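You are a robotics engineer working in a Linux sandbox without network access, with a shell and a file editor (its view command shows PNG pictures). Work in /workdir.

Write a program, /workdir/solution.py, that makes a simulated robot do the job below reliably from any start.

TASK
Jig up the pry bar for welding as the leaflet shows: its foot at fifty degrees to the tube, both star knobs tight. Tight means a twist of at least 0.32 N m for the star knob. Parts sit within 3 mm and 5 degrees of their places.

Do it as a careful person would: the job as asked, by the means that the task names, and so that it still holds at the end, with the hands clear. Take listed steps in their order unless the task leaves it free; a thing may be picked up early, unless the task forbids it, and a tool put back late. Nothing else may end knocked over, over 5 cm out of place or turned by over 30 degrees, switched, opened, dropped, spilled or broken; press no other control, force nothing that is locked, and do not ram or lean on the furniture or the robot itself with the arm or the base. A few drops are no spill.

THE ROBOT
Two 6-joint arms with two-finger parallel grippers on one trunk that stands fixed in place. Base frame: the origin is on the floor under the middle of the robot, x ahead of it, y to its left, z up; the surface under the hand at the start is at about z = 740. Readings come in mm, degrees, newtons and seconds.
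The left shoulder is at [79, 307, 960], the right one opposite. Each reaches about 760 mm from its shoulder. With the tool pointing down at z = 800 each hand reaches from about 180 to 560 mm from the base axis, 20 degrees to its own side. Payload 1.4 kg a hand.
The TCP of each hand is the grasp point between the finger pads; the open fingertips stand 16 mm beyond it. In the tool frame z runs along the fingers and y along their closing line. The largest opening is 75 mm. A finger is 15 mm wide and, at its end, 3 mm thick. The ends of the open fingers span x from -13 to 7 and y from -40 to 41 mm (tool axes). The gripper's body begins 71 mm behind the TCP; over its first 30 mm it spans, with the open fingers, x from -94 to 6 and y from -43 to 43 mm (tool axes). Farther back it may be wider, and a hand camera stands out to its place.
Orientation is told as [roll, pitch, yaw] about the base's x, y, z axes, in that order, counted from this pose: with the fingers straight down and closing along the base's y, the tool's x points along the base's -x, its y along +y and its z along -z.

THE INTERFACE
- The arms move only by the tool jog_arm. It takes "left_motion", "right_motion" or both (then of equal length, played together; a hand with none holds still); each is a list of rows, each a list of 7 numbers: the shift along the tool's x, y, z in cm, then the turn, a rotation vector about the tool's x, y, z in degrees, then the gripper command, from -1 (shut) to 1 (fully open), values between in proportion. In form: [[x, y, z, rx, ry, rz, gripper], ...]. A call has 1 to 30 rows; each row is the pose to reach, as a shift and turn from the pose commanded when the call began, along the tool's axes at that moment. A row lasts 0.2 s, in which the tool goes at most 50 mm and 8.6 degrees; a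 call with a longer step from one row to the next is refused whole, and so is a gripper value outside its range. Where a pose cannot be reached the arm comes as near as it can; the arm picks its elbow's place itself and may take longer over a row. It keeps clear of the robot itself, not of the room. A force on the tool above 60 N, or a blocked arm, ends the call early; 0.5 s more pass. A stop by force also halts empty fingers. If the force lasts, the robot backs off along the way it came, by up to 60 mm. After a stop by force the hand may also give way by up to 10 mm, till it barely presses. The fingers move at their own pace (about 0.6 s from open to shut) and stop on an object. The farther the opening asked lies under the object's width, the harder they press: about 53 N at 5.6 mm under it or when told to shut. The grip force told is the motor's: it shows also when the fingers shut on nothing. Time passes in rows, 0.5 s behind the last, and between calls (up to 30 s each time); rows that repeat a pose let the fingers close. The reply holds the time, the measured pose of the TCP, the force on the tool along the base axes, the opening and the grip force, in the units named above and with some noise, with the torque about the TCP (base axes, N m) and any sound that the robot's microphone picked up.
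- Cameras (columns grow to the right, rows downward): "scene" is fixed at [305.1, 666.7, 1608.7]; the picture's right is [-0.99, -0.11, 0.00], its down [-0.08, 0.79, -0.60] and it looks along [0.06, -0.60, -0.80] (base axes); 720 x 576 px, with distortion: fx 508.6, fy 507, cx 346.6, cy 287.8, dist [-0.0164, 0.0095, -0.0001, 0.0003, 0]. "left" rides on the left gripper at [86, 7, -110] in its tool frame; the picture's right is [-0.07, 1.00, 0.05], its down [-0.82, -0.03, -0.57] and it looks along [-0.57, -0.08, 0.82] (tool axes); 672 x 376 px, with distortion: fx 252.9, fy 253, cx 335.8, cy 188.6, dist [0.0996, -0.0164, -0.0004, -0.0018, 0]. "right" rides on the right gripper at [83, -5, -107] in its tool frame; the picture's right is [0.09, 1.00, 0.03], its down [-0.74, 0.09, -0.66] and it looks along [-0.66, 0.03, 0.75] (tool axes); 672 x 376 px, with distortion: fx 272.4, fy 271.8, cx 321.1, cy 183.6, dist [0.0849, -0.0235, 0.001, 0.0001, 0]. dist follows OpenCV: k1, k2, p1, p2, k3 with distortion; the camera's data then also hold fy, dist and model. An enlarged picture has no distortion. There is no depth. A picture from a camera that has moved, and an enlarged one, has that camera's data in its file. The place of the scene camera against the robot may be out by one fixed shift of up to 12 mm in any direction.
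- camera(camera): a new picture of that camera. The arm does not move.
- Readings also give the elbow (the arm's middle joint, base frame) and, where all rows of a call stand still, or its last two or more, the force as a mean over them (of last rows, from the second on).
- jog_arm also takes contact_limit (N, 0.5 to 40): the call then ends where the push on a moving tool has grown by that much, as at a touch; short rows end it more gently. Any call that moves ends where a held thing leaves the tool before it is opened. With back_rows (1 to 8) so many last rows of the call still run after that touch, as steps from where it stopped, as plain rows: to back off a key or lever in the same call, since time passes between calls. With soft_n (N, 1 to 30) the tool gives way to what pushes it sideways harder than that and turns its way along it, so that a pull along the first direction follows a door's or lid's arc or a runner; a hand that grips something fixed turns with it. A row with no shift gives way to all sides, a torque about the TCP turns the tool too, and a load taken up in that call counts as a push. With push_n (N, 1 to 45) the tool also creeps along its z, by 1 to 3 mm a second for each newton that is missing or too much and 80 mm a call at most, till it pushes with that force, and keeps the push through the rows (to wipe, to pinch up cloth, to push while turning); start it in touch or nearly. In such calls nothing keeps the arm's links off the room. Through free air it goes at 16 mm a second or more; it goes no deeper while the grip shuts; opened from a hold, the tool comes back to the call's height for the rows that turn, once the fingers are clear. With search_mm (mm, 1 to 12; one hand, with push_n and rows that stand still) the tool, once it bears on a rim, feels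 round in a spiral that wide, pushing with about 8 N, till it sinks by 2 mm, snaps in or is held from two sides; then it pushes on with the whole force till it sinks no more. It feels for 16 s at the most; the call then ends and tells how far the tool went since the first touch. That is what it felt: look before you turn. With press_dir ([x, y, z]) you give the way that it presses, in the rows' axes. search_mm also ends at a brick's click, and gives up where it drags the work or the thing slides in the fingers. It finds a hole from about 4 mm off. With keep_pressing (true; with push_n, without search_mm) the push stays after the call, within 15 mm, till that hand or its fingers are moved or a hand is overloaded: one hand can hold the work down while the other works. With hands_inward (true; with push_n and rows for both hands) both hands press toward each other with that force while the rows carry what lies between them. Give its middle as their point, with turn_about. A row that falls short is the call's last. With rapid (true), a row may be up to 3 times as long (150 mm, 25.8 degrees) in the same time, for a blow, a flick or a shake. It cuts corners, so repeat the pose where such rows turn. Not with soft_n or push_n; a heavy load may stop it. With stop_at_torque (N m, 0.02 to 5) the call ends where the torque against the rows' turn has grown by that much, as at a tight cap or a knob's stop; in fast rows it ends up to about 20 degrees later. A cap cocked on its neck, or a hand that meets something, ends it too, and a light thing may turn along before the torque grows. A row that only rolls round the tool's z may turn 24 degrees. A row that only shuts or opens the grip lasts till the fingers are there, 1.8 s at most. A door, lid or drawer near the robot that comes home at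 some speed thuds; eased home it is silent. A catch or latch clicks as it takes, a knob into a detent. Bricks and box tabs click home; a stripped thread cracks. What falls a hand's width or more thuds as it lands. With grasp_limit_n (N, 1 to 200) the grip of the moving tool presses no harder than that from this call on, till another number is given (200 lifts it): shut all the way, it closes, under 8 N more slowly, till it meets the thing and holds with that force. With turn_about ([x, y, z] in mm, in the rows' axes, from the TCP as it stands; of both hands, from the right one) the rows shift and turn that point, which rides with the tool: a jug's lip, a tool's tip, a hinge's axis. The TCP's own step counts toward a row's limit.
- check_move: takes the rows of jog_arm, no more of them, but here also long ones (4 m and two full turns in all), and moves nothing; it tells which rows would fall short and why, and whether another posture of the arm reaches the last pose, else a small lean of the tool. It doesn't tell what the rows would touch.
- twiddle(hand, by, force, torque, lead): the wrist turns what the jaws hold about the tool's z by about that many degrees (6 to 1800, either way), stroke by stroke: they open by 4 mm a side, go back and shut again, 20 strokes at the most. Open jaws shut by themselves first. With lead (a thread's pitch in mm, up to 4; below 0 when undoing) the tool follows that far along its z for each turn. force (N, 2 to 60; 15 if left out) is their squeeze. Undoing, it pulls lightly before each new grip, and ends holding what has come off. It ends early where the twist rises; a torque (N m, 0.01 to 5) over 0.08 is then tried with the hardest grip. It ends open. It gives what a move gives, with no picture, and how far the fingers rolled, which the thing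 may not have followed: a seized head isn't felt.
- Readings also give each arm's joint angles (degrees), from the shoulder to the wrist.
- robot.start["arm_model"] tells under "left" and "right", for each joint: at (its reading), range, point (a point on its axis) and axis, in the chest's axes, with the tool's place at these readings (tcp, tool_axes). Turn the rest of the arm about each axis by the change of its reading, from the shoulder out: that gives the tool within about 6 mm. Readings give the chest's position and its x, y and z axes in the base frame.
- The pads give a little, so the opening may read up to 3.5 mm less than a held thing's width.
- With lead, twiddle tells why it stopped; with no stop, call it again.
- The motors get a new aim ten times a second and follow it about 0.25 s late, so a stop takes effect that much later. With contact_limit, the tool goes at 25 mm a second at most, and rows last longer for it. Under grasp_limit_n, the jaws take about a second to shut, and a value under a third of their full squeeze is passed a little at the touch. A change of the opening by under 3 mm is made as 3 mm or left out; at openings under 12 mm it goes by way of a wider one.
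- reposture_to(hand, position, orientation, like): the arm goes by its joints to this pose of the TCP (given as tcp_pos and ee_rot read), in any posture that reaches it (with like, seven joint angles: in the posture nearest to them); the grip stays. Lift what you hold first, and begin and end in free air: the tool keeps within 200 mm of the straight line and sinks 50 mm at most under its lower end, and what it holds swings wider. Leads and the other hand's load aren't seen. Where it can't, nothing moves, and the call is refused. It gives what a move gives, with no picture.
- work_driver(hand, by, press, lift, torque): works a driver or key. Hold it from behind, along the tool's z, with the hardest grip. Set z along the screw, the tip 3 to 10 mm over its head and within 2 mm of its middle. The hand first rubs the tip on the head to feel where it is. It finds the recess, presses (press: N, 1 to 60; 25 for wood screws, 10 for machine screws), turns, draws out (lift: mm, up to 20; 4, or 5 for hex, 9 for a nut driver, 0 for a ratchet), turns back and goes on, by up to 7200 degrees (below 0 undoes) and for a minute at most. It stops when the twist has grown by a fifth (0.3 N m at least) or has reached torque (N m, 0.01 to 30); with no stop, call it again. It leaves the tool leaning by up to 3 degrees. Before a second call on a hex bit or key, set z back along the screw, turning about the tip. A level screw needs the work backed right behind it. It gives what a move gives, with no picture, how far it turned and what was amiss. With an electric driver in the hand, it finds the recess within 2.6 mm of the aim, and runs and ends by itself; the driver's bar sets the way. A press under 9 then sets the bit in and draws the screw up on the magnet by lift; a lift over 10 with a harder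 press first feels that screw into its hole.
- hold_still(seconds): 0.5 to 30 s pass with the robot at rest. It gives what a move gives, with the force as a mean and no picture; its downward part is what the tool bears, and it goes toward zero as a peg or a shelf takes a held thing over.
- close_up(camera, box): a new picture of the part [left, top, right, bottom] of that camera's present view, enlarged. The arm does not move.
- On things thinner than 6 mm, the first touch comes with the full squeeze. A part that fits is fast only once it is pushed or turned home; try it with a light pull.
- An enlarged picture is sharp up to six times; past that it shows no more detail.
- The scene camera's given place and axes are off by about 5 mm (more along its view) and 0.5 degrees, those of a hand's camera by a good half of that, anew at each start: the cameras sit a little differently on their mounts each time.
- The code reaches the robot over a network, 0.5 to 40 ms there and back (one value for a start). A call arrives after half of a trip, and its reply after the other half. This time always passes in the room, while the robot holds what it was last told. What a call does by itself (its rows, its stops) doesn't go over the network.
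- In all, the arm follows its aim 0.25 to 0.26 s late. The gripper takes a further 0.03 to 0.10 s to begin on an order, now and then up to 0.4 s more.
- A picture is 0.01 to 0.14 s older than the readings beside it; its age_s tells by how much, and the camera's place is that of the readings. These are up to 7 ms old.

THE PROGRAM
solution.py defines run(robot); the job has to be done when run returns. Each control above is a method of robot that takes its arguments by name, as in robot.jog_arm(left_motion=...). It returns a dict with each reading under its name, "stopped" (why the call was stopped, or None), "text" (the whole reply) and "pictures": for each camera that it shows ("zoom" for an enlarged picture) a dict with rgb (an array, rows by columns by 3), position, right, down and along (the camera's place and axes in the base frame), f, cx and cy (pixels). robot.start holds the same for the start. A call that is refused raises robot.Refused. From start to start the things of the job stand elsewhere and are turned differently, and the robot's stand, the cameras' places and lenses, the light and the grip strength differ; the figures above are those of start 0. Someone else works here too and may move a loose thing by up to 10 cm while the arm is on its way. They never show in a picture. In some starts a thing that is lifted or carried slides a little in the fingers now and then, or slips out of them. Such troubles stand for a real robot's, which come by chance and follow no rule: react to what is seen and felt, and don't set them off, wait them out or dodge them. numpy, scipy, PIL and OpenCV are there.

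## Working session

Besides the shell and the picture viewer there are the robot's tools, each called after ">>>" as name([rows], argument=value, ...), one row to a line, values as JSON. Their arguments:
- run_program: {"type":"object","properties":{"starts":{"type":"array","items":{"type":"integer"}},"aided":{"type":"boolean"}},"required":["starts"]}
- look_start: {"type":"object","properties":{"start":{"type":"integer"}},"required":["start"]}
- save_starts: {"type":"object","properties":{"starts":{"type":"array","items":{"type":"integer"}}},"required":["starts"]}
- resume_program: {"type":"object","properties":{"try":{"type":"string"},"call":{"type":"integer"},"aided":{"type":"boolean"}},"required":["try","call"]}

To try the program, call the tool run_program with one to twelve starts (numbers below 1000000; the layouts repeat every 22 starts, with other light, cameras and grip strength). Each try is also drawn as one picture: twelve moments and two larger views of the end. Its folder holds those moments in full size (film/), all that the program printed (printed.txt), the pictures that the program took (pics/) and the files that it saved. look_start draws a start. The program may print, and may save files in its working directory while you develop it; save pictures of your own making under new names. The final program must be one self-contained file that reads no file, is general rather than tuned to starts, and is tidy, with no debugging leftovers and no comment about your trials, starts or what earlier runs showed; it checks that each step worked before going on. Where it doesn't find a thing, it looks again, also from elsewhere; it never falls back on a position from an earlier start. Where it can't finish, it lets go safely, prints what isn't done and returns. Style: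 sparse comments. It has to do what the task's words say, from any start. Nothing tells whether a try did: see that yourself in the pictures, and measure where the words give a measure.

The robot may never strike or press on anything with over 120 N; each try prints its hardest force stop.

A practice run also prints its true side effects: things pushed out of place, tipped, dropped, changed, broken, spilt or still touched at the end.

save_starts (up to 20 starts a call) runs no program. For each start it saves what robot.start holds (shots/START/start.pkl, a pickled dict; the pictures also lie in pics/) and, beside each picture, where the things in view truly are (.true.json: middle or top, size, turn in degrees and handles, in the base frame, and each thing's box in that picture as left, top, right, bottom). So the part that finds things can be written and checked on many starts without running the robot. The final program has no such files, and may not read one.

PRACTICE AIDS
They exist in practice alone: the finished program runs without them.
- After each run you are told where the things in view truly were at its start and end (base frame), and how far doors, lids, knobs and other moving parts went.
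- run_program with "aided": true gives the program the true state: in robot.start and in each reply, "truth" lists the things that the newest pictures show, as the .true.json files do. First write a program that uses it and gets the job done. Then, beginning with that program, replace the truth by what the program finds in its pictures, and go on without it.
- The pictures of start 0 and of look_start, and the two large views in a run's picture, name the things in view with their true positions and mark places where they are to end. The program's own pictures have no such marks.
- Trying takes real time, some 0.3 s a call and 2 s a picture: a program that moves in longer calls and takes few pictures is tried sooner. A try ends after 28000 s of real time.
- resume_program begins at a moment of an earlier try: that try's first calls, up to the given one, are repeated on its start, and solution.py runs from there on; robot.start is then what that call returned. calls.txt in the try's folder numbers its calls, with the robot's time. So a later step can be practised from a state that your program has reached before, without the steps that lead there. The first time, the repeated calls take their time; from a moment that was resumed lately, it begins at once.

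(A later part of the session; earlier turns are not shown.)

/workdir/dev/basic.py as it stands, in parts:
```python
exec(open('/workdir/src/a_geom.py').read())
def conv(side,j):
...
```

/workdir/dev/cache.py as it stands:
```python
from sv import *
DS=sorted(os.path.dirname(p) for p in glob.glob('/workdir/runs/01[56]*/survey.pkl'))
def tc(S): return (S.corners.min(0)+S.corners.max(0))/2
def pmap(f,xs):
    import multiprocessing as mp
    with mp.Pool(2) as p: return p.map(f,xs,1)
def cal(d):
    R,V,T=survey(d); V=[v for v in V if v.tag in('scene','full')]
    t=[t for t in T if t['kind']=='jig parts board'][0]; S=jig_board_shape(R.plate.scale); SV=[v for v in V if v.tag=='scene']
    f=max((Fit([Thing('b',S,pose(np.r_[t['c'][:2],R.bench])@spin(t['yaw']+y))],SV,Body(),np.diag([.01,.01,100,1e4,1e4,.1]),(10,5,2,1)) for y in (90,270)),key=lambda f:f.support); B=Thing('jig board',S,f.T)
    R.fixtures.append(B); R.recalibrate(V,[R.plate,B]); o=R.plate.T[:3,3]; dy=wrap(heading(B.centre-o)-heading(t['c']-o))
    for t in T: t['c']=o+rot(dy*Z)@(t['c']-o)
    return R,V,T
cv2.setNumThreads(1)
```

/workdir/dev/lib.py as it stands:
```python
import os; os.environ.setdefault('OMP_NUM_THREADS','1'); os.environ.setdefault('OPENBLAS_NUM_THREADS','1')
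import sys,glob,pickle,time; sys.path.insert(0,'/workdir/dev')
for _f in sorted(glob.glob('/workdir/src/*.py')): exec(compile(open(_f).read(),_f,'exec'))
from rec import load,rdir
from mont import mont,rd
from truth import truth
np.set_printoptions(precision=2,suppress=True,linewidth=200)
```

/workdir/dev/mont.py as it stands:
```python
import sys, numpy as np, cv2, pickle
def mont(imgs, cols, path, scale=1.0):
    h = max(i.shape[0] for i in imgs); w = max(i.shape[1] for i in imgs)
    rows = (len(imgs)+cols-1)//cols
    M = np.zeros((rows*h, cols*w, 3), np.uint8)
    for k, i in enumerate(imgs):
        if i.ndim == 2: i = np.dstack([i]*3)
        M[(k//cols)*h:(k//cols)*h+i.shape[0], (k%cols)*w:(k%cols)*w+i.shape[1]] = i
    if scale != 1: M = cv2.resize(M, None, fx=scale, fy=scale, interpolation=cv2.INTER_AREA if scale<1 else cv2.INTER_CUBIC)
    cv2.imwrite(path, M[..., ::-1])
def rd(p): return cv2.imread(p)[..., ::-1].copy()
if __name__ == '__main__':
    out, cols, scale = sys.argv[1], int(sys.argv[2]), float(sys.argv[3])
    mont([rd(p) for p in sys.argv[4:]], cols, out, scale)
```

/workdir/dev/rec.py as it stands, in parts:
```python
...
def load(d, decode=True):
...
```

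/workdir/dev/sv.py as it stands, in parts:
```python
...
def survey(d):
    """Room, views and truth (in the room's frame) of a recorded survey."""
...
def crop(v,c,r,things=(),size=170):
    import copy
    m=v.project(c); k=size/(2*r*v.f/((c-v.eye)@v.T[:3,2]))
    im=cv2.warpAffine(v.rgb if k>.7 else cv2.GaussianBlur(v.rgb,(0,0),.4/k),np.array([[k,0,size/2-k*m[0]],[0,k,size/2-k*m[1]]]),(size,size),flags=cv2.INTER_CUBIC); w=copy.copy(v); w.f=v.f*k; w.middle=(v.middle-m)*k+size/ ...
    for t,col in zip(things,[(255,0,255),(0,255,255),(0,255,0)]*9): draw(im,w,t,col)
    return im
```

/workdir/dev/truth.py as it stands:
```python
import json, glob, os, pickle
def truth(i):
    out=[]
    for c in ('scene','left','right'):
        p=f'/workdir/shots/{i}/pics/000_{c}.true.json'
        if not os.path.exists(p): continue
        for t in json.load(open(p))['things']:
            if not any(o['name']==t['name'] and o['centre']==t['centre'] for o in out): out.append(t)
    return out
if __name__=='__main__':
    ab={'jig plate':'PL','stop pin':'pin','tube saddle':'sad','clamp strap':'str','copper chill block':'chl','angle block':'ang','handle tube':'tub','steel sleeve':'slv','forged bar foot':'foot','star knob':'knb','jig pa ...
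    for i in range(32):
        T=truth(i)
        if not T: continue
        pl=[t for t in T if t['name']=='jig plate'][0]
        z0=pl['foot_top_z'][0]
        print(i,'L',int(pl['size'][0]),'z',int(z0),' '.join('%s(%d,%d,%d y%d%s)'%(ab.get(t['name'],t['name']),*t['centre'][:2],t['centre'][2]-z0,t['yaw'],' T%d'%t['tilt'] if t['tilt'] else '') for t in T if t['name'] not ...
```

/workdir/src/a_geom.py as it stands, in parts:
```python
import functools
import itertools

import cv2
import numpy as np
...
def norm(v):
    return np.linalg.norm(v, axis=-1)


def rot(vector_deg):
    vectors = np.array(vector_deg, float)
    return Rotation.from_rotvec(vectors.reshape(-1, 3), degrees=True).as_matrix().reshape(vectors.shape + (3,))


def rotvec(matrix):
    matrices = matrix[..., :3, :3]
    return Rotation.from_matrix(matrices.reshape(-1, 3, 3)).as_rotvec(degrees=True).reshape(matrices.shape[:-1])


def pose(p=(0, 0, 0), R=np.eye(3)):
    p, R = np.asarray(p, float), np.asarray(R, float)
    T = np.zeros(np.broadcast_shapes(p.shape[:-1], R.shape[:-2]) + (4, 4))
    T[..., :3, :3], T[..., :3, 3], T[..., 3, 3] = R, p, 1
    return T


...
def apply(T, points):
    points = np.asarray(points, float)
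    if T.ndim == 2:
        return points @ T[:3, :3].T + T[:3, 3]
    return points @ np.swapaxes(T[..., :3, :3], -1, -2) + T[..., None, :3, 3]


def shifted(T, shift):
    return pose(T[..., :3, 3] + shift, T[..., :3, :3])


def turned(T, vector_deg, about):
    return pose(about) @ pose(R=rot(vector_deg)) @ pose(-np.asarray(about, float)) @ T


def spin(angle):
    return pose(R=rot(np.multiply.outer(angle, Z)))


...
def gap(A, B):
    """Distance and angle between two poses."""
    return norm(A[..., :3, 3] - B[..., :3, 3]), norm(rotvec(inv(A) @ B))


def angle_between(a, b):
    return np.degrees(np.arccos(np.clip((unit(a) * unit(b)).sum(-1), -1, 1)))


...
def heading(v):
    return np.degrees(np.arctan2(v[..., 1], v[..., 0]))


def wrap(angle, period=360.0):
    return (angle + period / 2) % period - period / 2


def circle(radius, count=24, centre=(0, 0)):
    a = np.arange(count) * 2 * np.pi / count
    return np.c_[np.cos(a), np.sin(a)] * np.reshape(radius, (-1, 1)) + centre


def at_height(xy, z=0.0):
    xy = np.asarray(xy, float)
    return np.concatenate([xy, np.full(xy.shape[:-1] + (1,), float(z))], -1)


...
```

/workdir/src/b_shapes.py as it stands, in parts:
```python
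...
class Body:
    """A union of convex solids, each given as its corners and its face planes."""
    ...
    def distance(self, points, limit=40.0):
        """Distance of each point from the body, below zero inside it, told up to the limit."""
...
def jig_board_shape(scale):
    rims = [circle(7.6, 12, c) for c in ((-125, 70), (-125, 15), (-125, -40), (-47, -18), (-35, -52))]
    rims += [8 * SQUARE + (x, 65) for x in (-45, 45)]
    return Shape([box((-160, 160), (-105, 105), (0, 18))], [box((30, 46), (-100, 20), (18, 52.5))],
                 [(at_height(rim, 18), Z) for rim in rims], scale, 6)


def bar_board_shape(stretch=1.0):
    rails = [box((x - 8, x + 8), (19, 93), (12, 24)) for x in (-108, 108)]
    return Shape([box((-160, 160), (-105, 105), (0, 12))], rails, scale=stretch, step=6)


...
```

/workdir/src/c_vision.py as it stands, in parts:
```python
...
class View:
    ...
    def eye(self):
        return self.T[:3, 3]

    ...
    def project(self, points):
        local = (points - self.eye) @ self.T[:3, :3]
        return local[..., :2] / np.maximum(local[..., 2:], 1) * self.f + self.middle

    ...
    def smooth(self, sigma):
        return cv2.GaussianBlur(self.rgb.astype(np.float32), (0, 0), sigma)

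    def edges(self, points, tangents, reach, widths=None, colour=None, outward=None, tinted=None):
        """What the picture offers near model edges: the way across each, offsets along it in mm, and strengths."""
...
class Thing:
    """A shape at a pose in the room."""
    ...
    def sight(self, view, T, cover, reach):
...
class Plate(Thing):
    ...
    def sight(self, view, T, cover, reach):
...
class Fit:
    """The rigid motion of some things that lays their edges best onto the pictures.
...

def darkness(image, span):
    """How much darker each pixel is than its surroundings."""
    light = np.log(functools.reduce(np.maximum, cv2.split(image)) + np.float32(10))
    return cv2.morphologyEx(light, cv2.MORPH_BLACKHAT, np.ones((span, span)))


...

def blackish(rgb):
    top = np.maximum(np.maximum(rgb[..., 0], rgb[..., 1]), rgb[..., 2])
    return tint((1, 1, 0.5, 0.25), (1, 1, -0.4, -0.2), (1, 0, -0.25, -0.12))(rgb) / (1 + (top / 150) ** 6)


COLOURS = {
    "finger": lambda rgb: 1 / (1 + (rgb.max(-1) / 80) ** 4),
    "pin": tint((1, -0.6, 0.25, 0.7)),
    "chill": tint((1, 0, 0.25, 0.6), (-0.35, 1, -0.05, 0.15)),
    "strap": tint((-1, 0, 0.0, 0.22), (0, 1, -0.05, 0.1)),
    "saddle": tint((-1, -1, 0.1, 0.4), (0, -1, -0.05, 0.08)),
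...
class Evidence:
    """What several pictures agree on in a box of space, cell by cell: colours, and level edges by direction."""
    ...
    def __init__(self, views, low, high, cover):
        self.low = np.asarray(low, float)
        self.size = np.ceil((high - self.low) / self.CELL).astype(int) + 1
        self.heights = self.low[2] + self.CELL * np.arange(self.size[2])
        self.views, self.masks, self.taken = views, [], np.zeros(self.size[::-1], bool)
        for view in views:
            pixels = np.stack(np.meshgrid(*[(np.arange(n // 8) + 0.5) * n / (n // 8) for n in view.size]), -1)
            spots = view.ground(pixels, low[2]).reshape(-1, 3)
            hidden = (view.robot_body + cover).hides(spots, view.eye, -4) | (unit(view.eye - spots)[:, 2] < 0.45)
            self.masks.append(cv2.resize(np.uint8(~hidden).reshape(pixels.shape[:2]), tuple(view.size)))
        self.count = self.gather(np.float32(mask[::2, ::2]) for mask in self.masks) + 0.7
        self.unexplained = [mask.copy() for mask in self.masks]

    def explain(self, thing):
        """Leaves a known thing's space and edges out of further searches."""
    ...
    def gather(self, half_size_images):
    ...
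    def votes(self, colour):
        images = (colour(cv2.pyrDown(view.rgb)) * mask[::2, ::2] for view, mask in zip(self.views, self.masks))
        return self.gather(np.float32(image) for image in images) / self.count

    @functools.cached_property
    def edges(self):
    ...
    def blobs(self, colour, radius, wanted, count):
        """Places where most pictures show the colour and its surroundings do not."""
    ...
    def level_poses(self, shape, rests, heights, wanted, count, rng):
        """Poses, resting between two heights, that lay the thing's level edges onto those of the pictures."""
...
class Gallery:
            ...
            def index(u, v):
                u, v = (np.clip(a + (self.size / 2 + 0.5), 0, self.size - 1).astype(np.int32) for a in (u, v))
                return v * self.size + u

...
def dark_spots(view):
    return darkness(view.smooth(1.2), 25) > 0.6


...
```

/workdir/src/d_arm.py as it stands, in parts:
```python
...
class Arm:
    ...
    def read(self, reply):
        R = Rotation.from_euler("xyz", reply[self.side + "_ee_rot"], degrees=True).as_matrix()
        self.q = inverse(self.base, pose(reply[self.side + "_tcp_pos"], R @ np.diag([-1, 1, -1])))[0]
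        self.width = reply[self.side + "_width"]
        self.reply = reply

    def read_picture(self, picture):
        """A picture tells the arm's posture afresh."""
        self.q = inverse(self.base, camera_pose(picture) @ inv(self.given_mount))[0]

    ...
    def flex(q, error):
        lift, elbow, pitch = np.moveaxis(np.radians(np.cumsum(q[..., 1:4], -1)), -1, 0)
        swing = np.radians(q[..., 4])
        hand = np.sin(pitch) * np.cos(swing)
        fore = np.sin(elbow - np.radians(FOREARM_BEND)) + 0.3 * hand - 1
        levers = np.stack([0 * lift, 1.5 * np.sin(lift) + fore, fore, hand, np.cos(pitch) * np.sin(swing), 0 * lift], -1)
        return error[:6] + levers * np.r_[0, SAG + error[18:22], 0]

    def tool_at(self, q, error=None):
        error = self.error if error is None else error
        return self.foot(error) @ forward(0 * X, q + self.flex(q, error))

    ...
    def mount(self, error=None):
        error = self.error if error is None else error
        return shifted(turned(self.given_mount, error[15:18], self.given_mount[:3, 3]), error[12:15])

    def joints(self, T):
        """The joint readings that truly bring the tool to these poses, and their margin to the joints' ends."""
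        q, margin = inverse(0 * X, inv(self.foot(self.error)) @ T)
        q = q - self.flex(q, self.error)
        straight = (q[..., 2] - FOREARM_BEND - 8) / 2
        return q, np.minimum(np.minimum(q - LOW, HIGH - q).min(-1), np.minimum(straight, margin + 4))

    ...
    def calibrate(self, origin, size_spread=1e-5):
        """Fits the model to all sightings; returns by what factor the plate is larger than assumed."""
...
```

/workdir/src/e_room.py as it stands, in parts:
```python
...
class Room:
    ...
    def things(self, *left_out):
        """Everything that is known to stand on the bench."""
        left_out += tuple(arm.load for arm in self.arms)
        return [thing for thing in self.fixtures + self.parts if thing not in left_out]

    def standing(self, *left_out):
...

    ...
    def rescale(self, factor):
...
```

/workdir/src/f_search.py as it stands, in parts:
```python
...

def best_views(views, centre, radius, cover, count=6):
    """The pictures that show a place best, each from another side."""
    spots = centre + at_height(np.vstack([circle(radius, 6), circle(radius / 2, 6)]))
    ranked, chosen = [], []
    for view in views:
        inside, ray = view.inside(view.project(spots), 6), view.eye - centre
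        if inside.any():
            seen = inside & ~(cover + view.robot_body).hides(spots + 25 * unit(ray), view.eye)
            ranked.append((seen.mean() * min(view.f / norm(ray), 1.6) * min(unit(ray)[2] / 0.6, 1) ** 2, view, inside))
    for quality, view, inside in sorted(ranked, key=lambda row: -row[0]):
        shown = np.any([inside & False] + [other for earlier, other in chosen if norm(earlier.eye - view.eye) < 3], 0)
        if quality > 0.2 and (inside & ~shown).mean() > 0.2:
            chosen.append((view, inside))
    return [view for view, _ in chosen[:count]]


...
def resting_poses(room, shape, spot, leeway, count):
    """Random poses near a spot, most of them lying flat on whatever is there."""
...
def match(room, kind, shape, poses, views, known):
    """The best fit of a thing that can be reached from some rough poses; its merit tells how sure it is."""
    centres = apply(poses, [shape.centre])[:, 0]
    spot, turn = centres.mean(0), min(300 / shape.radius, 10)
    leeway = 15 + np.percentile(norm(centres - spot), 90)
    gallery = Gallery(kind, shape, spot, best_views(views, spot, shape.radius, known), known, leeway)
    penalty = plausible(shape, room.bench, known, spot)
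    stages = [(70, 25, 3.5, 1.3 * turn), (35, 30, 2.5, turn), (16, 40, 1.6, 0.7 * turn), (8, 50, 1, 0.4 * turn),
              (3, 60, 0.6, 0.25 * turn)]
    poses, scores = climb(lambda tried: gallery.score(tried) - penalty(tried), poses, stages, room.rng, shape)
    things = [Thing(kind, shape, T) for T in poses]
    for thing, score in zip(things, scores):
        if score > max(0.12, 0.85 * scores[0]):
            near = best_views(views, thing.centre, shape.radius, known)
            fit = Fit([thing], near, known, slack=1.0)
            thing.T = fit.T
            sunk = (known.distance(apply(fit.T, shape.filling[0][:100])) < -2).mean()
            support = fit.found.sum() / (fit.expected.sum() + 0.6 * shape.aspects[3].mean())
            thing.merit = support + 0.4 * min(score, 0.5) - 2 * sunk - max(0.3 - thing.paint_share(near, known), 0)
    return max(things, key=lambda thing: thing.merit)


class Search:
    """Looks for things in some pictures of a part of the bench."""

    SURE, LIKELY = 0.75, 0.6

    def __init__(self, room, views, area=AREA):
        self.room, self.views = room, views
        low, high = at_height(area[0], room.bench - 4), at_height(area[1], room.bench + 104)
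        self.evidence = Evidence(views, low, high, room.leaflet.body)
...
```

```bash
cd /workdir && python - <<'E'
s=open('src/c_vision.py').read()
a=s.index('def darkness'); b=s.index('def blackish')
s=s[:a]+'''def darkness(image, *windows):
    """How much darker each pixel is than its surroundings, in each of these windows at least."""
    light = np.log(functools.reduce(np.maximum, cv2.split(image)) + np.float32(10))
    return np.min([cv2.morphologyEx(light, cv2.MORPH_BLACKHAT, np.uint8(window)) for window in windows], 0)


def hollow(image):
    return np.clip(2 * darkness(image, np.ones((1, 25)), np.ones((25, 1)), np.eye(19), np.eye(19)[::-1]) - 0.6, 0, 1)


def dusky(image):
    return np.clip(4 * darkness(image, np.ones((45, 45))) - 0.4, 0, 1)


'''+s[b:]
s=s.replace("darkness(view.smooth(1.2), 25)","darkness(view.smooth(1.2), np.ones((25, 25)))")
s=s.replace('''        images = (colour(cv2.pyrDown(view.rgb)) * mask[::2, ::2] for view, mask in zip(self.views, self.masks))
        return self.gather(np.float32(image) for image in images) / self.count
''','''        if colour not in self.polls:
            images = (colour(cv2.pyrDown(view.rgb)) * mask[::2, ::2] for view, mask in zip(self.views, self.masks))
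            self.polls[colour] = self.gather(np.float32(image) for image in images) / self.count
        return self.polls[colour]
''').replace("self.views, self.masks, self.taken = views, [], np.zeros","self.views, self.masks, self.polls, self.taken = views, [], {}, np.zeros")
open('src/c_vision.py','w').write(s)
s=open('src/f_search.py').read()
a=s.index('class Search')
s=s[:a]+'''KIT = {"block": 1, "strap": 2, "saddle": 2, "pin": 3, "tube": 1, "knob": 2, "chill": 1, "foot": 1, "sleeve": 1}


class Search:
    """Looks for things in some pictures of a part of the bench."""

    def __init__(self, room, views, area=AREA):
        self.room, self.views = room, views
        low, high = at_height(area[0], room.bench - 4), at_height(area[1], room.bench + 104)
        self.evidence = Evidence(views, low, high, room.leaflet.body)
        for thing in room.things(room.leaflet):
            self.evidence.explain(thing)

    def within(self, reach, height=-9.0):
        """A test for spots that lie over or near the things known so far."""
        known, bench = self.room.standing(self.room.leaflet), self.room.bench

        def test(spots):
            near = known.distance(at_height(spots[:, :2], bench + 10), reach + 1) < reach
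            return near & (np.minimum(known.distance(spots, 15), spots[:, 2] - bench) > height) if height > 0 else near

        return test

    def proposals(self, kind, shape, reach):
        """Sets of rough poses: at blobs of the thing's colour, at dark holes, and along level edges."""
        room, evidence, wanted = self.room, self.evidence, self.within(reach)
        if kind in COLOURS:
            for spot in evidence.blobs(COLOURS[kind], shape.radius, wanted, 10):
                yield resting_poses(room, shape, spot, 3 + shape.radius / 7, int(4 * shape.radius ** 2))
        if shape.mouths:
            for spot in evidence.blobs(hollow, 14, self.within(reach, 10), 20):
                R = rot(room.rng.normal(0, 6, (2000, 3))) @ rot(room.rng.uniform(0, 360, (2000, 1)) * Z)
                yield pose(spot + room.rng.normal(0, (1.5, 1.5, 4), (2000, 3)) - R @ shape.mouths[1], R)
        rests = [T for T, tilt in shape.rests if tilt > 12] + [np.eye(4)]
        flips = turned(np.eye(4), np.array([0 * X, 180 * X, 180 * Y, 180 * Z]), shape.centre)
        for T in evidence.level_poses(shape, rests, room.bench + np.r_[-4, 45], wanted, 12, room.rng):
            yield T @ flips
        if kind not in COLOURS:
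            for spot in evidence.blobs(dusky, min(shape.radius, 50), self.within(reach, 10), 8):
                yield resting_poses(room, shape, spot, 3 + shape.radius / 7, 15000)

    def part(self, kind, reach, sure):
        """The likeliest further part of a kind, no farther than the reach from the things known."""
        room, shape = self.room, self.room.shapes[kind]
        best, known = Thing(kind, shape, room.plate.T), room.standing()
        for poses in self.proposals(kind, shape, reach):
            thing = match(room, kind, shape, poses, self.views, known)
            if 0.45 < thing.merit < 0.85:
                again = match(room, kind, shape, resting_poses(room, shape, thing.centre, 7, 6000), self.views, known)
                thing = max(thing, again, key=MERIT)
            best = max(best, thing, key=MERIT)
            if best.merit > sure:
                break
        return best

    def board(self, shapes, sure):
        """Finds a board, of one of these shapes, that lies flat on the bench."""
        room, known, flat = self.room, self.room.standing(), np.diag([0.01, 0.01, 100, 1e4, 1e4, 0.1])
        for _ in range(3):
            found = []
            for shape in shapes:
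                heights = room.bench + np.r_[-6, 6]
                seeds = self.evidence.level_poses(shape, [np.eye(4)], heights, self.within(400), 4, room.rng)
                for T, turn in itertools.product(seeds, (0, 180)):
                    board = Thing("board", shape, pose(at_height(T[:2, 3], room.bench)) @ spin(heading(T[:3, 0]) + turn))
                    views = best_views(self.views, board.centre, 120, known)
                    fit = Fit([board], views, known, flat, (10, 5, 2), [3.0 * bool(view.arm) for view in views])
                    board.T, board.merit = fit.T, fit.found.sum() / (fit.expected.sum() + 1000)
                    found += [board] * int(board.merit > sure)
            if found:
                return self.accept(max(found, key=MERIT), room.fixtures)
        return None

    def accept(self, thing, among):
        among.append(thing)
        self.evidence.explain(thing)
        return thing

    def parts(self, sure):
        """Adds the missing parts that it is sure of; returns the best guesses for the others."""
        guesses = []
        for reach in (150, 400):
            guesses = []
            for kind in missing_kinds(self.room):
                if not any(guess.kind == kind for guess in guesses):
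                    thing = self.part(kind, reach, sure)
                    self.accept(thing, self.room.parts) if thing.merit > sure else guesses.append(thing)
        return guesses


def missing_kinds(room):
    return [kind for kind, count in KIT.items() for _ in range(count - sum(part.kind == kind for part in room.parts))]
'''
s=s.replace("key=lambda thing: thing.merit","key=MERIT").replace("def best_views","MERIT = operator.attrgetter(\"merit\")\n\n\ndef best_views")
open('src/f_search.py','w').write(s)
s=open('src/a_geom.py').read()
s=s.replace("import itertools\n","import itertools\nimport operator\n")
open('src/a_geom.py','w').write(s)
E
cd dev && cat > t5.py <<'E'
from cache import *
def go(d):
    R,V,T=cal(d); JB=R.fixtures.pop(); t0=time.time(); S=Search(R,V); out=[]; F=[]
    b=S.board([JB.shape],.45); out.append('JB %.0f %.0f %.2f'%(*gap(b.T,JB.T),b.merit) if b else 'NOJB')
    b=S.board([bar_board_shape(s) for s in (.95,1,1.06)],.33); t=[t for t in T if t['kind']=='bar parts board'][0]; out.append('BB %.0f %.2f'%(norm((b.centre-t['c'])[:2]),b.merit) if b else 'NOBB')
    G=S.parts(.72)
    for f in R.parts+G:
        k=f.kind; ts=[t for t in T if t['kind']==k]; e=[norm(apply(f.T,tc(f.shape))-t['c']) for t in ts]; j=np.argmin(e); ok=e[j]<8 and abs(wrap(angle_between(f.T[:3,2],Z)-ts[j]['tilt'],180 if k=='sleeve' else 360))<12
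        if f in G or not ok: out.append('%s %s %.0f %.2f'%('guess' if f in G else 'BAD',k,e[j],f.merit))
    pickle.dump(dict(fixtures=R.fixtures,parts=[(p.kind,p.T) for p in R.parts+G],err=[a.error for a in R.arms],T=T),open('/tmp/world_%s.pkl'%d[-2:],'wb'))
    return d[-2:]+' '+' '.join(out)+' %.0fs'%(time.time()-t0)
print('\n'.join(pmap(go,[d for d in DS if d[-2:] in sys.argv[1:]] or DS)))
E
time python t5.py
```

```text
44 JB 0 0 0.59 BB 3 0.37 23s
46 JB 0 0 0.53 BB 4 0.38 guess block 3 0.70 guess strap 5 0.70 guess pin 2 0.72 guess chill 825 0.43 66s
47 JB 0 0 0.58 BB 19 0.39 17s
48 JB 0 0 0.58 BB 5 0.40 guess pin 5 0.65 37s
49 JB 0 0 0.54 BB 7 0.33 21s
50 JB 0 0 0.61 BB 2 0.41 guess pin 1 0.64 26s
51 JB 0 0 0.66 BB 78 0.33 21s
52 JB 0 0 0.61 BB 2 0.41 guess pin 1 0.71 guess knob 1 0.71 38s
53 JB 0 0 0.58 NOBB guess pin 2 0.69 43s
55 JB 1 0 0.67 BB 707 0.37 29s
54 JB 0 0 0.55 NOBB BAD strap 12 0.75 guess pin 1 0.70 63s
56 JB 0 0 0.59 BB 3 0.41 guess chill 1 0.68 27s
57 JB 0 0 0.58 BB 7 0.48 guess knob 2 0.60 guess sleeve 1 0.61 38s
58 JB 0 0 0.62 BB 461 0.43 guess knob 1 0.67 35s
59 JB 0 0 0.58 NOBB 30s
60 JB 0 0 0.57 BB 708 0.34 28s
61 JB 0 0 0.59 BB 9 0.42 guess block 2 0.67 30s
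62 JB 0 0 0.56 BB 3 0.34 guess pin 1 0.69 guess knob 1 0.68 39s
64 JB 0 0 0.58 BB 5 0.41 18s
65 JB 0 0 0.54 BB 6 0.33 guess pin 2 0.68 guess knob 2 0.70 35s
67 JB 1 0 0.58 BB 10 0.44 36s
real	6m9.973s
user	11m42.676s
sys	0m22.383s
```

```bash
cd /workdir/dev && cat > t6.py <<'E'
from cache import *
o=[]
for d in DS:
    W=pickle.load(open('/tmp/world_%s.pkl'%d[-2:],'rb')); B=W['fixtures'][2]; s=W['fixtures'][0].scale
    o+=[(inv(B.T)@T)[:3,3]/s for k,T in W['parts'] if k=='chill']
print(np.median(o,0))
for n in('54','46'):
  d=[d for d in DS if d[-2:]==n][0]; R,V,T=cal(d); W=pickle.load(open('/tmp/world_%s.pkl'%n,'rb'))
  for v in V:
    r=[]
    for th in (R.plate,R.fixtures[2]):
        f=Fit([th],[v],R.standing(th),(8,.1),(12,6,3,1.5))
        if f.found[0]>100: r.append('%s %s %.0f %.2f'%(th.kind[:3],(apply(f.motion,f.centre)-f.centre).round(1),f.found[0],f.support))
    if r and v.arm: print(v.arm.side[0],v.q.round(),*r)
  print([a.error.round(1) for a in R.arms][1])
t=[t for t in T if t['kind']=='chill'][0]; mont([crop(v,t['c'],50) for v in best_views(V,t['c'],20,R.standing())],6,'/tmp/a.png')
E
python t6.py
```

```text
[125.42  65.04  17.61]
l [ 18.  19. 103.  54. -20.  15.] pla [-0.5 -0.3 -1. ] 104 0.79
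l [ 23.  -6. 127.  34.  -8.  89.] pla [-1.5  1.3  2. ] 147 0.74
l [ 57.  12. 100.  70.   6.  72.] pla [0.1 1.1 0.9] 556 0.76 jig [ 3.8 -3.3 -0.9] 554 0.58
l [-46.  24.  91.  54. -32. 109.] pla [ 0.1 -0.7 -0. ] 1000 0.79 jig [  6.6  -6.3 -10.5] 493 0.81
r [-0. 26. 85. 57. -4. 24.] pla [-1.3  0.6 -1. ] 152 0.89 jig [-0.7  1.1 -1.2] 928 0.68
r [  6.  50.  58.  40. -15.  76.] jig [-0.2  0.4 -1.3] 367 0.56
r [  4.  58.  38.  64.   2. 100.] jig [5.1 5.4 2.1] 475 0.50
r [-15.  43.  75.  49. -32. 101.] jig [-0.7 -0.4  0.3] 844 0.78
r [ -6.  47.  45.  76.   3. -42.] pla [-1.3  1.4 -0.4] 612 0.85 jig [1.1 2.3 0.2] 1223 0.75
r [  1.  62.  36.  62.  16. -91.] jig [-0.7  2.9  0.2] 423 0.32
r [  12.   62.   34.   75.   17. -110.] jig [-5.3  2.   4. ] 540 0.43
r [  16.   28.   99.   30.   23. -111.] jig [-0.7  0.6 -0.6] 957 0.80
[ -0.2   0.7   0.1   3.6   1.4   0.6  19.9  -5.5 -11.6   0.3   0.1  -0.    1.3   2.3  -0.7   0.5   0.2  -0.   -0.   -0.   -0.2  -0.   -0. ]
l [ 40.  13. 102.  65. -15.  42.] pla [ 1.4  0.6 -0.1] 348 0.86
l [-26.  47.  56.  60.  26. -88.] pla [-0.7  0.1 -0.6] 573 0.93 jig [-0.5 -0.1 -0.3] 848 0.77
l [ -41.   40.   64.   73.   16. -106.] pla [ 0.1  0.3 -0.1] 423 0.92 jig [0.3 0.1 0.7] 972 0.70
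l [ -37.   25.   90.   50.   27. -111.] pla [-0.6 -1.1  3.2] 207 0.86 jig [0.1 0.3 0.6] 1157 0.73
l [-37.  36.  68.  61.  -5.  98.] pla [ 0.   0.5 -0.3] 700 0.94 jig [-0.1  0.1 -0.6] 1197 0.73
r [ 18.  12. 114.  44.  -2.  95.] jig [-4.8  0.3 -2.8] 1164 0.73
r [ 28.  44.  66.  59. -15.  95.] pla [3.3 1.  2.1] 126 0.74 jig [3.6 1.1 0.3] 1010 0.81
r [ -1.  46.  76.  73. -37.  67.] jig [2.8 2.9 1.8] 983 0.76
r [ 11.  37.  73.  52.   2. -52.] pla [-0.2  1.2 -1.1] 496 0.77 jig [1.8 1.2 0. ] 1241 0.68
r [ 28.  58.  44.  62.  23. -60.] jig [-2.4  1.   3.1] 470 0.36
r [ 29.  59.  35.  79.  14. -60.] jig [-0.7  4.   4.4] 515 0.34
r [ 41.  46.  56.  73.  27. -85.] pla [-1.5 -1.1  2. ] 101 0.87 jig [-2.4 -0.5  0.2] 1096 0.73
r [  17.   43.   55.   63.   17. -107.] jig [7.5 1.5 2.3] 791 0.56
[-0.7  0.3  0.9  6.7 -1.8  0.2 20.9  5.7 -8.1  0.5 -0.1 -0.  -1.8 -2.7  5.4  0.5  0.2 -0.   0.  -0.  -0.4 -0.   0. ]
```

```bash
cd /workdir/dev && cat > t6.py <<'E'
from cache import *
def go(d):
    R,V,T=survey(d); o=d[-2:]
    for a in R.arms:
        def res():
            q,seen,c,w=(np.array(x) for x in zip(*a.sightings)); m=a.tool_at(q)@a.mount()@seen; return np.sqrt((norm(apply(m,c[:,None])[:,0]-c)**2).mean())
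        r1=res(); e=a.error.copy(); mf=a.mount_fit; a.mount_fit=None; a.calibrate(R.plate.T[:3,3])
        o+=' | %.2f %.1f %.1f %s %s'%(mf.support if mf else 0,r1,res(),e[12:15].round(1),(a.error-e)[12:15].round(1))
    t=[t for t in T if t['kind']=='jig parts board'][0]; S=jig_board_shape(R.plate.scale); SV=[v for v in V if v.tag=='scene']
    f=max((Fit([Thing('b',S,pose(np.r_[t['c'][:2],R.bench])@spin(t['yaw']+y))],SV,Body(),np.diag([.01,.01,100,1e4,1e4,.1]),(10,5,2,1)) for y in (90,270)),key=lambda f:f.support)
    return o+' | %s %.1f'%((f.T[:2,3]-t['c'][:2]).round(),1000*(R.plate.scale-R.true_scale))
print('\n'.join(pmap(go,DS)))
E
python t6.py
```

```text
44 | 0.76 1.1 1.2 [-3.2 -0.3  2. ] [ 0.4 -0.1 -1.3] | 0.78 1.8 1.9 [ 1.9 -3.  -2.2] [-0.3 -0.5  1.2] | [-1. -1.] 1.8
46 | 0.78 1.2 1.1 [-0.5  2.7  2.2] [ 0.3 -0.1 -0.2] | 0.74 3.1 3.1 [-2.  -2.7  5.2] [-0.   0.4  1.1] | [-1. -1.] 3.5
47 | 0.78 1.3 1.3 [ 0.   2.9 -2.9] [ 0.1  0.  -0.1] | 0.74 2.9 2.8 [-1.3 -0.4  4.6] [ 0.  -0.5  0.7] | [0. 0.] 0.3
48 | 0.76 1.4 1.2 [-2.6 -0.9  0.7] [ 0.8 -0.1 -1.7] | 0.79 4.8 5.3 [0.9 1.1 5. ] [ 0.5 -1.3  3.9] | [ 1. -4.] 8.5
49 | 0.78 1.4 1.3 [-0.7  0.   0.3] [-0.1  0.1  0.7] | 0.76 1.2 1.3 [ 2.9  1.7 -1.2] [ 0.2 -0.3 -0.7] | [0. 0.] 0.7
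50 | 0.77 1.1 1.1 [-1.1 -2.4 -0.1] [-0.2  0.2 -0.2] | 0.78 1.5 1.5 [ 1.8 -0.   4.4] [ 0.1 -0.2 -0.6] | [1. 0.] 0.8
51 | 0.79 1.0 1.0 [ 1.9 -1.4  0.9] [ 0.   0.3 -0.2] | 0.77 1.1 1.0 [4.5 0.1 1.5] [-0.2  0.1  0.2] | [ 2. -1.] 1.1
52 | 0.78 1.2 1.3 [-2.4 -1.   2.4] [ 0.1  0.2 -0.1] | 0.79 1.0 1.0 [-0.6 -2.2  2.5] [ 0.1 -0.2  0.4] | [-2. -0.] -0.1
53 | 0.76 1.0 1.0 [-0.8  0.8 -0.5] [ 0.3  0.1 -0.6] | 0.77 3.8 3.4 [ 4.2  1.1 -0.1] [-0.3 -0.4  1.8] | [-1. -2.] 4.6
55 | 0.78 1.0 1.1 [ 3.   1.6 -6.1] [ 0.1 -0.1  0.2] | 0.77 1.3 1.3 [0.9 3.9 4.4] [ 0.1 -0.1  0.1] | [-2.  2.] 2.3
54 | 0.77 1.1 1.0 [-0.2  1.5  3.7] [ 0.  -0.2 -0.3] | 0.77 1.3 1.3 [ 1.2  2.3 -0.9] [ 0.1 -0.   0.1] | [-1. -1.] 1.6
56 | 0.77 1.5 1.7 [0.5 2.4 0.6] [ 0.2 -0.1  0.5] | 0.79 1.2 1.2 [3.1 0.2 4.8] [-0.1  0.1  0.3] | [-1.  1.] 2.1
57 | 0.74 1.0 1.1 [-1.1  2.4 -1.9] [ 0.2  0.4 -0.8] | 0.73 1.9 1.8 [2.5 0.8 0.2] [-0.1 -0.1  1.2] | [-0. -1.] 2.8
58 | 0.78 1.0 0.9 [-1.2  1.8  2. ] [ 0.3 -0.1 -0.7] | 0.77 1.2 1.1 [ 3.1 -0.2 -5. ] [-0.4  0.2  1. ] | [-3.  0.] 2.0
59 | 0.78 1.0 1.1 [-5.6  0.6  5.1] [ 0.2 -0.1 -0.6] | 0.78 2.1 2.1 [ 6.4 -0.6 -2.2] [-0.2 -0.3  1.3] | [-1. -1.] 2.9
60 | 0.78 1.0 1.1 [-1.2  0.8 -0.5] [ 0.4 -0.  -0.7] | 0.75 1.5 1.4 [-2.2  0.6  1.8] [-0.2 -0.3  0.9] | [-1. -1.] 3.9
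61 | 0.80 1.3 1.3 [ 1.1 -0.1 -1. ] [ 0.  -0.4  0.3] | 0.79 2.9 2.6 [ 4.4  0.1 -2.6] [-0.1  0.1  1.4] | [-0. -1.] 1.2
62 | 0.77 1.4 1.3 [0.1 2.6 2.5] [-0.1 -0.4 -0.7] | 0.77 1.2 1.3 [-1.1 -0.5  9. ] [-0.2 -0.3  0. ] | [ 1. -2.] 0.8
64 | 0.78 0.7 0.7 [ 0.2  1.1 -2.9] [-0.  -0.2 -0. ] | 0.76 1.7 1.6 [-0.1 -2.6  0.9] [ 0.1 -0.2  0.5] | [ 3. -0.] 0.3
65 | 0.78 1.5 1.4 [ 4.1 -1.5 -2.6] [ 0.2 -0.2 -0.4] | 0.75 1.1 1.1 [ 1.6 -4.3 -0.6] [-0.2  0.1  1. ] | [ 1. -1.] 1.7
67 | 0.79 1.1 1.0 [-3.3  0.5  3.7] [ 0.2 -0.  -0.7] | 0.76 1.1 1.0 [-1.1  1.7  5.8] [-0.2 -0.   0.7] | [-0. -0.] 2.3
```

```bash
cd /workdir/dev && cat > t6.py <<'E'
from cache import *
for n in('48','53','46'):
    d=[d for d in DS if d[-2:]==n][0]; R,V,T=survey(d); a=R.arms[1]; R.rescale(R.true_scale/R.plate.scale)
    q,seen,c,w=(np.array(x) for x in zip(*a.sightings)); m=a.tool_at(q)@a.mount()@seen; CV=[v for v in V if v.arm is a and v.tag=='cal']
    for i in range(len(q)):
        v=min(CV,key=lambda v:norm(v.q-q[i])); f=Fit([R.plate],[v],Body(),(20,5),(10,5,2,1))
        true=inv(m[i])@a.tool_at(q[i]); print(q[i].round(),(apply(m[i],c[i])-c[i]).round(1),rotvec(m[i]).round(1),'dq',(a.joints(true)[0]-q[i]).round(1),'%.0f %.2f'%(f.found[0],f.support))
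    print(a.error.round(1))
E
python t6.py
```

```text
[39. 63. 35. 61. -1. -1.] [10.5  2.5 -2.1] [-0.2 -0.   0.3] dq [ 0.5 -5.3  9.8 -4.6  0.   0.8] 1142 0.92
[  47.    7.  141.  -33.   12. -104.] [2.1 3.2 1.2] [-0.2 -0.3  0. ] dq [-0.3 -0.6  0.9 -0.3 -0.4  0.2] 1240 0.93
[ 19.   9. 127.  -2. -43. 110.] [-0.  -0.9 -0. ] [-0.1  0.1 -0.1] dq [ 0.1  0.1  0.1 -0.3 -0.1 -0. ] 1170 0.91
[  69.   39.   80.   29.   49. -103.] [-1.4  1.2 -0.8] [ 0.  -0.1  0.2] dq [-0.2  0.  -0.3  0.3 -0.1 -0. ] 1085 0.91
[ 18.  47.  49.  68. -45. 102.] [4.7 1.9 1.6] [0.3 0.8 0.2] dq [ 0.4 -4.   7.1 -4.2  0.7  0.6] 1125 0.89
[  20.   28.   83.   32.  -30. -105.] [-0.5 -0.9  2.1] [ 0.3 -0.   0. ] dq [ 0.3  0.4 -0.3  0.   0.3  0.1] 1269 0.91
[ 52.  27.  89.  30.  12. 111.] [-3.3  0.2 -0.5] [0. 0. 0.] dq [-0.3  0.4 -0.6  0.1 -0.1 -0.3] 1011 0.93
[ 48.  23.  96.  22.  15. -38.] [ 0.5 -3.1  0.1] [-0.2 -0.  -0.2] dq [ 0.1  0.3 -0.3 -0.1 -0.1 -0. ] 1043 0.92
[  0.   -0.3  -1.8   8.6   1.1  -1.4  16.4  -2.6 -24.   -0.2   0.8   0.    0.3   1.5   5.    0.3   0.1   0.1  -0.   -0.   -0.7   0.1   0. ]
[42. 37. 68. 54. -1.  7.] [-1.1 -2.1 -1.2] [-0.2  0.3 -0.2] dq [ 0.1 -0.   0.  -0.3  0.1 -0.2] 1269 0.91
[  44.    4.  139.  -21.    4. -110.] [0.  0.1 0.4] [-0.2 -0.1 -0. ] dq [-0.2  0.   0.1 -0.2 -0.3  0. ] 1215 0.90
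[ 23.  21. 128. -18. -40.  98.] [ 0.9 -1.6 -1.3] [-0.1  0.  -0.2] dq [ 0.1 -0.1 -0.1  0.  -0.2  0. ] 988 0.90
[ 19.  63.  37.  69. -48. 109.] [9.9 0.3 3.4] [ 0.5  0.5 -0.1] dq [ 0.7 -5.3 10.4 -5.8  0.7  0.7] 949 0.82
[  73.   49.   76.   33.   54. -100.] [-1.   1.6  0.1] [ 0.2 -0.1  0.2] dq [-0.2  0.2 -0.5  0.6 -0.   0.1] 1144 0.91
[  23.   31.   79.   40.  -25. -100.] [-0.5 -0.   1.5] [ 0.2  0.1 -0.1] dq [ 0.1  0.1  0.1 -0.2  0.2 -0. ] 1257 0.90
[ 45.  28. 107.   2.   1. 109.] [-0.7  0.6 -0.6] [ 0.  -0.1  0.1] dq [-0.1  0.  -0.3  0.4 -0.  -0. ] 812 0.91
[ 51.  57.  39.  62.  12. -97.] [1.5 1.2 1.3] [0.2 0.5 0.2] dq [ 0.4 -1.3  3.  -1.7  0.7  0.4] 1058 0.87
[ 0.4  0.   0.2  4.3  2.7  1.1  3.3 14.9  1.9 -0.2  0.1  0.   3.9  1.2 -0.   0.4  0.3  0.1  0.  -0.  -0.3 -0.1  0. ]
[53. 34. 63. 57. -3. -6.] [ 0.  -0.7 -0.3] [-0.   0.2 -0.1] dq [ 0.1 -0.1  0.2 -0.2  0.1 -0. ] 1221 0.94
[  61.    5.  138.  -24.    4. -105.] [-0.2  0.2  0.2] [-0.1 -0.2  0.1] dq [-0.1  0.  -0.1  0.2 -0.1  0.2] 1263 0.93
[ 58.  14. 127. -15.   0. 111.] [ 1.  -1.  -1.9] [-0.2 -0.3 -0.2] dq [-0.2 -0.2 -0.2  0.5 -0.5 -0. ] 1037 0.92
[ 31.  51.  62.  50. -48. 103.] [7.1 3.6 2.3] [ 0.5 -0.   0.6] dq [ 0.3 -2.9  5.3 -3.   0.5  1.3] 1104 0.82
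[ 86.  35.  77.  38.  43. -83.] [ 1.1 -0.1  1.3] [ 0.1  0.1 -0.3] dq [ 0.1 -0.2  0.7 -0.5  0.  -0.2] 1150 0.87
[ 67.  35.  77.  34.  16. 109.] [-0.1 -0.2 -0.3] [ 0.1 -0.2 -0.1] dq [-0.1  0.2 -0.6  0.6 -0.2 -0.1] 897 0.92
[ 34.  13. 124.  -2. -38.  82.] [-2.1  0.1 -0.6] [-0.1  0.1  0.2] dq [-0.1  0.   0.1 -0.3 -0.   0.1] 1263 0.92
[  67.   54.   35.   64.   12. -102.] [0.1 1.2 1.4] [0.2 0.2 0.1] dq [ 0.2 -0.5  1.3 -0.6  0.3  0.1] 1154 0.85
[ -0.4   0.3   0.9   6.6  -1.6   0.5  23.4   5.6 -10.5   0.7  -0.3  -0.   -2.2  -2.6   5.3   0.5   0.2  -0.1   0.1   0.   -0.1   0.1   0. ]
```

```bash
cd /workdir/dev && cat > t6.py <<'E'
from cache import *
for n in('48','53'):
    d=[d for d in DS if d[-2:]==n][0]; R,V,T=survey(d); a=R.arms[1]; L=load(d,False); k=0
    for (n0,k0,r0),(n1,k1,r1),(_,_,rp) in zip(L[1:],L[2:],L):
        if n0=='jog_arm' and 'right_motion' in k0 and n1=='close_up' and k1['camera']=='right' and k<8:
            k+=1; a.read(r0); q0=a.q; a.read_picture(r1['pictures']['zoom']); print(q0.round(),(a.q-q0).round(1),len(k0['right_motion']),r1['pictures']['zoom'].get('age_s'),np.round(r0['chest position'],1),np.round(r0['chest axes'][0],3),r0['right_force'],[l for l in r0['text'].split('\n') if ':' not in l[:25]])
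E
python t6.py
```

```text
[39. 63. 36. 61. -1. -0.] [ 0.   0.1 -0.2  0.1  0.  -0.1] 15 0.014 [  0.  -0. 960.] [1. 0. 0.] [-4.1, -3.4, -0.5] ["right joints allow a turn about the tool's z of: [120.0, -120.0]"]
[  47.    7.  141.  -33.   12. -104.] [-0.1  0.1  0.1 -0.2  0.1 -0.1] 16 0.041 [  0.  -0. 960.] [1. 0. 0.] [2.2, 3.2, -2.4] ["right joints allow a turn about the tool's z of: [220.0, -10.0]"]
[ 19.   9. 127.  -2. -44. 110.] [ 0.  -0.   0.  -0.2  0.1 -0. ] 15 0.029 [  0.  -0. 960.] [1. 0. 0.] [-4.0, -0.1, -1.3] ["right joints allow a turn about the tool's z of: [0.0, -230.0]"]
[  69.   39.   80.   29.   49. -103.] [-0.   0.1  0.  -0.1  0.1 -0.1] 17 0.031 [  0.  -0. 960.] [1. 0. 0.] [1.1, 6.1, -0.1] ["right joints allow a turn about the tool's z of: [220.0, -10.0]"]
[ 18.  47.  49.  68. -45. 102.] [-0.   0.1 -0.3  0.2  0.  -0.1] 17 0.045 [  0.  -0. 960.] [1. 0. 0.] [3.9, 1.5, 2.2] ["right joints allow a turn about the tool's z of: [10.0, -30.0]"]
[  20.   28.   83.   32.  -30. -105.] [ 0.  -0.1  0.2 -0.1  0.1 -0.1] 29 0.039 [  0.  -0. 960.] [1. 0. 0.] [6.8, 2.4, 1.6] ["right joints allow a turn about the tool's z of: [230.0, -10.0]"]
[ 52.  27.  89.  30.  12. 112.] [-0.1 -0.  -0.  -0.1 -0.  -0.2] 26 0.018 [  0.  -0. 960.] [1. 0. 0.] [2.6, 3.1, -0.1] ["right joints allow a turn about the tool's z of: [0.0, -230.0]"]
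[ 48.  23.  95.  22.  15. -38.] [ 0.   0.1  0.  -0.1  0.1 -0. ] 20 0.029 [  0.  -0. 960.] [1. 0. 0.] [1.1, 0.7, -0.3] ["right joints allow a turn about the tool's z of: [160.0, -80.0]"]
[42. 37. 68. 54. -1.  7.] [-0.  -0.   0.1 -0.2 -0.  -0.1] 14 0.026 [ -0.1  -0.  959.9] [1. 0. 0.] [-5.9, -5.3, -2.2] ["right joints allow a turn about the tool's z of: [110.0, -130.0]"]
[  44.    4.  139.  -21.    4. -110.] [-0.   0.  -0.   0.1 -0.  -0. ] 17 0.046 [ -0.1  -0.  959.9] [1. 0. 0.] [4.0, 3.6, -1.4] ["right joints allow a turn about the tool's z of: [230.0, 0.0]"]
[ 23.  21. 128. -18. -40.  98.] [-0.1 -0.1  0.   0.1  0.  -0.1] 30 0.043 [ -0.1  -0.  959.9] [1. 0. 0.] [-1.5, 0.6, 3.3] ["right joints allow a turn about the tool's z of: [10.0, -220.0]"]
[ 19.  63.  36.  69. -48. 109.] [-0.  -0.1  0.2 -0.2  0.1  0.1] 7 0.044 [ -0.1  -0.  959.9] [1. 0. 0.] [-9.5, -1.7, -0.5] ["right joints allow a turn about the tool's z of: [0.0, -10.0]"]
[  73.   49.   76.   32.   54. -100.] [ 0.   0.1 -0.1  0.2 -0.   0.1] 17 0.043 [ -0.1  -0.  959.9] [1. 0. 0.] [0.7, 7.7, -1.9] ["right joints allow a turn about the tool's z of: [220.0, -10.0]"]
[  23.   31.   79.   40.  -25. -100.] [-0.  -0.1  0.2 -0.1 -0.1 -0. ] 11 0.024 [ -0.1  -0.  959.9] [ 1. -0.  0.] [3.8, 0.1, -1.1] ["right joints allow a turn about the tool's z of: [220.0, -10.0]"]
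[ 45.  28. 107.   2.   1. 109.] [-0.  -0.1 -0.   0.1  0.1 -0.1] 25 0.033 [ -0.1  -0.  959.9] [1. 0. 0.] [3.3, 4.3, -0.8] ["right joints allow a turn about the tool's z of: [0.0, -230.0]"]
[ 51.  56.  39.  62.  12. -97.] [ 0.   0.1 -0.3  0.2 -0.   0. ] 28 0.052 [ -0.1  -0.  959.9] [1. 0. 0.] [-5.0, -5.0, -2.3] ["right joints allow a turn about the tool's z of: [10.0, -20.0]"]
```

```bash
cd /workdir/dev && cat > t6.py <<'E'
from cache import *
def go(d):
    R,V,T=survey(d); R.rescale(R.true_scale/R.plate.scale)
    return [dict(n=d[-2:]+a.side[0],s=a.sightings,base=a.base,mount=a.given_mount,fm=inv(a.mount_fit.motion)@a.given_mount) for a in R.arms]
pickle.dump(sum(pmap(go,DS),[]),open('/tmp/sight.pkl','wb'))
E
python t6.py; cat > t7.py <<'E'
from lib import *
from scipy.optimize import least_squares
A=pickle.load(open('/tmp/sight.pkl','rb'))
def fk(q,e,a):
    qq=q+Arm.flex(q,e[:23])+e[29:35]*(q-(0,30,80,30,0,0))/100; b=np.radians(FOREARM_BEND); T=pose(a['base']+e[6:9],rot(TRUNK_LEAN+e[9:12]))
    for i,(o,ax) in enumerate([(0*X,Z),((20+e[23])*X+e[24]*Y,Y),((264+e[25])*Z,Y),((FOREARM+e[26])*np.array([-np.sin(b),0,np.cos(b)]),Y),((74+e[27])*Z+e[28]*X,X),(0*Z,Z)]): T=T@pose(o,rot(qq[:,i,None]*ax))
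    m=a['fm']; return T@pose(TOOL)@shifted(turned(m,e[15:18],m[:3,3]),e[12:15])
def fit(a,extra):
    q,seen,c,w=(np.array(x) for x in zip(*a['s'])); sp=np.r_[ERROR_SPREAD,np.zeros(12)]; sp[12:15]=.5
    for k,v in extra.items(): sp[k]=v
    def res(x):
        m=fk(q,x*sp,a)@seen; return np.c_[apply(m,c[:,None])[:,0]-c,rotvec(m)]
    r=least_squares(lambda x:np.r_[(w@res(x)[...,None]).ravel(),x],np.zeros(len(sp))); return 2*r.cost,np.sqrt((norm(res(r.x)[:,:3])**2).mean()),r.x*sp
if __name__=='__main__':
  B=[a for a in A if a['n'] in('46r','47r','48r','53r','61r','59r','44r','52l','64l')]
  for name,ex in dict(none={},links={25:8,26:8},off={23:5,24:5,27:5,28:5},gain={k:2 for k in range(29,35)},sag={k:2 for k in range(18,22)},zero={k:6 for k in range(6)},base={9:3,10:3,11:3},mount={12:5,13:5,14:5,15:2,16:2,17:2}).items():
    r=[fit(a,ex) for a in B]; print(name,[round(x[0]) for x in r],np.array([x[1] for x in r]).round(1))
E
python t7.py
```

```text
none [131, 343, 108, 880, 98, 254, 113, 177, 52] [2.  3.  2.6 5.5 1.2 3.4 2.2 2.5 0.7]
links [123, 235, 104, 431, 97, 234, 106, 146, 51] [1.9 2.9 2.6 4.4 1.2 3.3 2.1 2.2 0.8]
off [106, 209, 88, 564, 93, 205, 103, 129, 49] [1.6 2.5 2.3 3.9 1.2 2.6 1.9 2.  0.8]
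gain [106, 303, 103, 476, 83, 227, 108, 169, 45] [1.8 3.6 2.5 4.4 0.9 3.1 2.2 2.4 0.6]
sag [121, 310, 99, 704, 98, 240, 108, 168, 46] [1.8 2.8 2.5 5.4 1.2 3.5 2.1 2.5 0.6]
zero [130, 338, 104, 861, 97, 251, 113, 175, 50] [2.  3.  2.6 5.5 1.2 3.4 2.2 2.5 0.7]
base [130, 340, 107, 879, 97, 253, 112, 175, 50] [2.  3.  2.6 5.5 1.2 3.4 2.2 2.5 0.7]
mount [121, 260, 102, 732, 97, 218, 107, 152, 51] [1.9 3.2 2.5 5.2 1.2 3.2 2.1 2.3 0.7]
```

```bash
cd /workdir/dev && cat > t6.py <<'E'
from cache import *
ims=[]
for n,k in(('48',0),('53',3),('46',3),('48',7)):
    d=[d for d in DS if d[-2:]==n][0]; R,V,T=survey(d); a=R.arms[1]; R.rescale(R.true_scale/R.plate.scale); CV=[v for v in V if v.arm is a and v.tag=='cal']
    v=min(CV,key=lambda v:norm(v.q-a.sightings[k][0])); f=Fit([R.plate],[v],Body(),(20,5),(10,5,2,1)); im=v.rgb.copy()
    for T_,col in((R.plate.T,(255,0,255)),(f.T,(0,255,0))):
        for p in v.project(apply(T_,MARK_POINTS[::2]*R.plate.scale)): cv2.circle(im,tuple(int(x*16) for x in p),10,col,-1,cv2.LINE_AA,4)
    ims.append(im); print(v.f,v.middle,v.eye,R.plate.T[:3,3],np.sqrt(np.diag(f.covariance)))
mont(ims,2,'/tmp/a.png')
E
python t6.py
```

```text
388.1 [381.3 239.2] [412.36 -53.5  927.74] [526.87  99.4  764.  ] [0.08 0.06 0.1  0.04 0.06 0.03]
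371.4 [342.8 227.2] [ 527.51   19.76 1083.67] [506.3  129.66 764.  ] [0.07 0.06 0.28 0.22 0.29 0.04]
370.8 [346.4 234.9] [ 444.62   71.88 1059.83] [399.54 235.8  764.  ] [0.08 0.09 0.29 0.08 0.24 0.03]
412.8 [339.2 254.6] [ 385.83 -103.39  985.42] [526.87  99.4  764.  ] [0.12 0.17 0.21 0.06 0.07 0.04]
```

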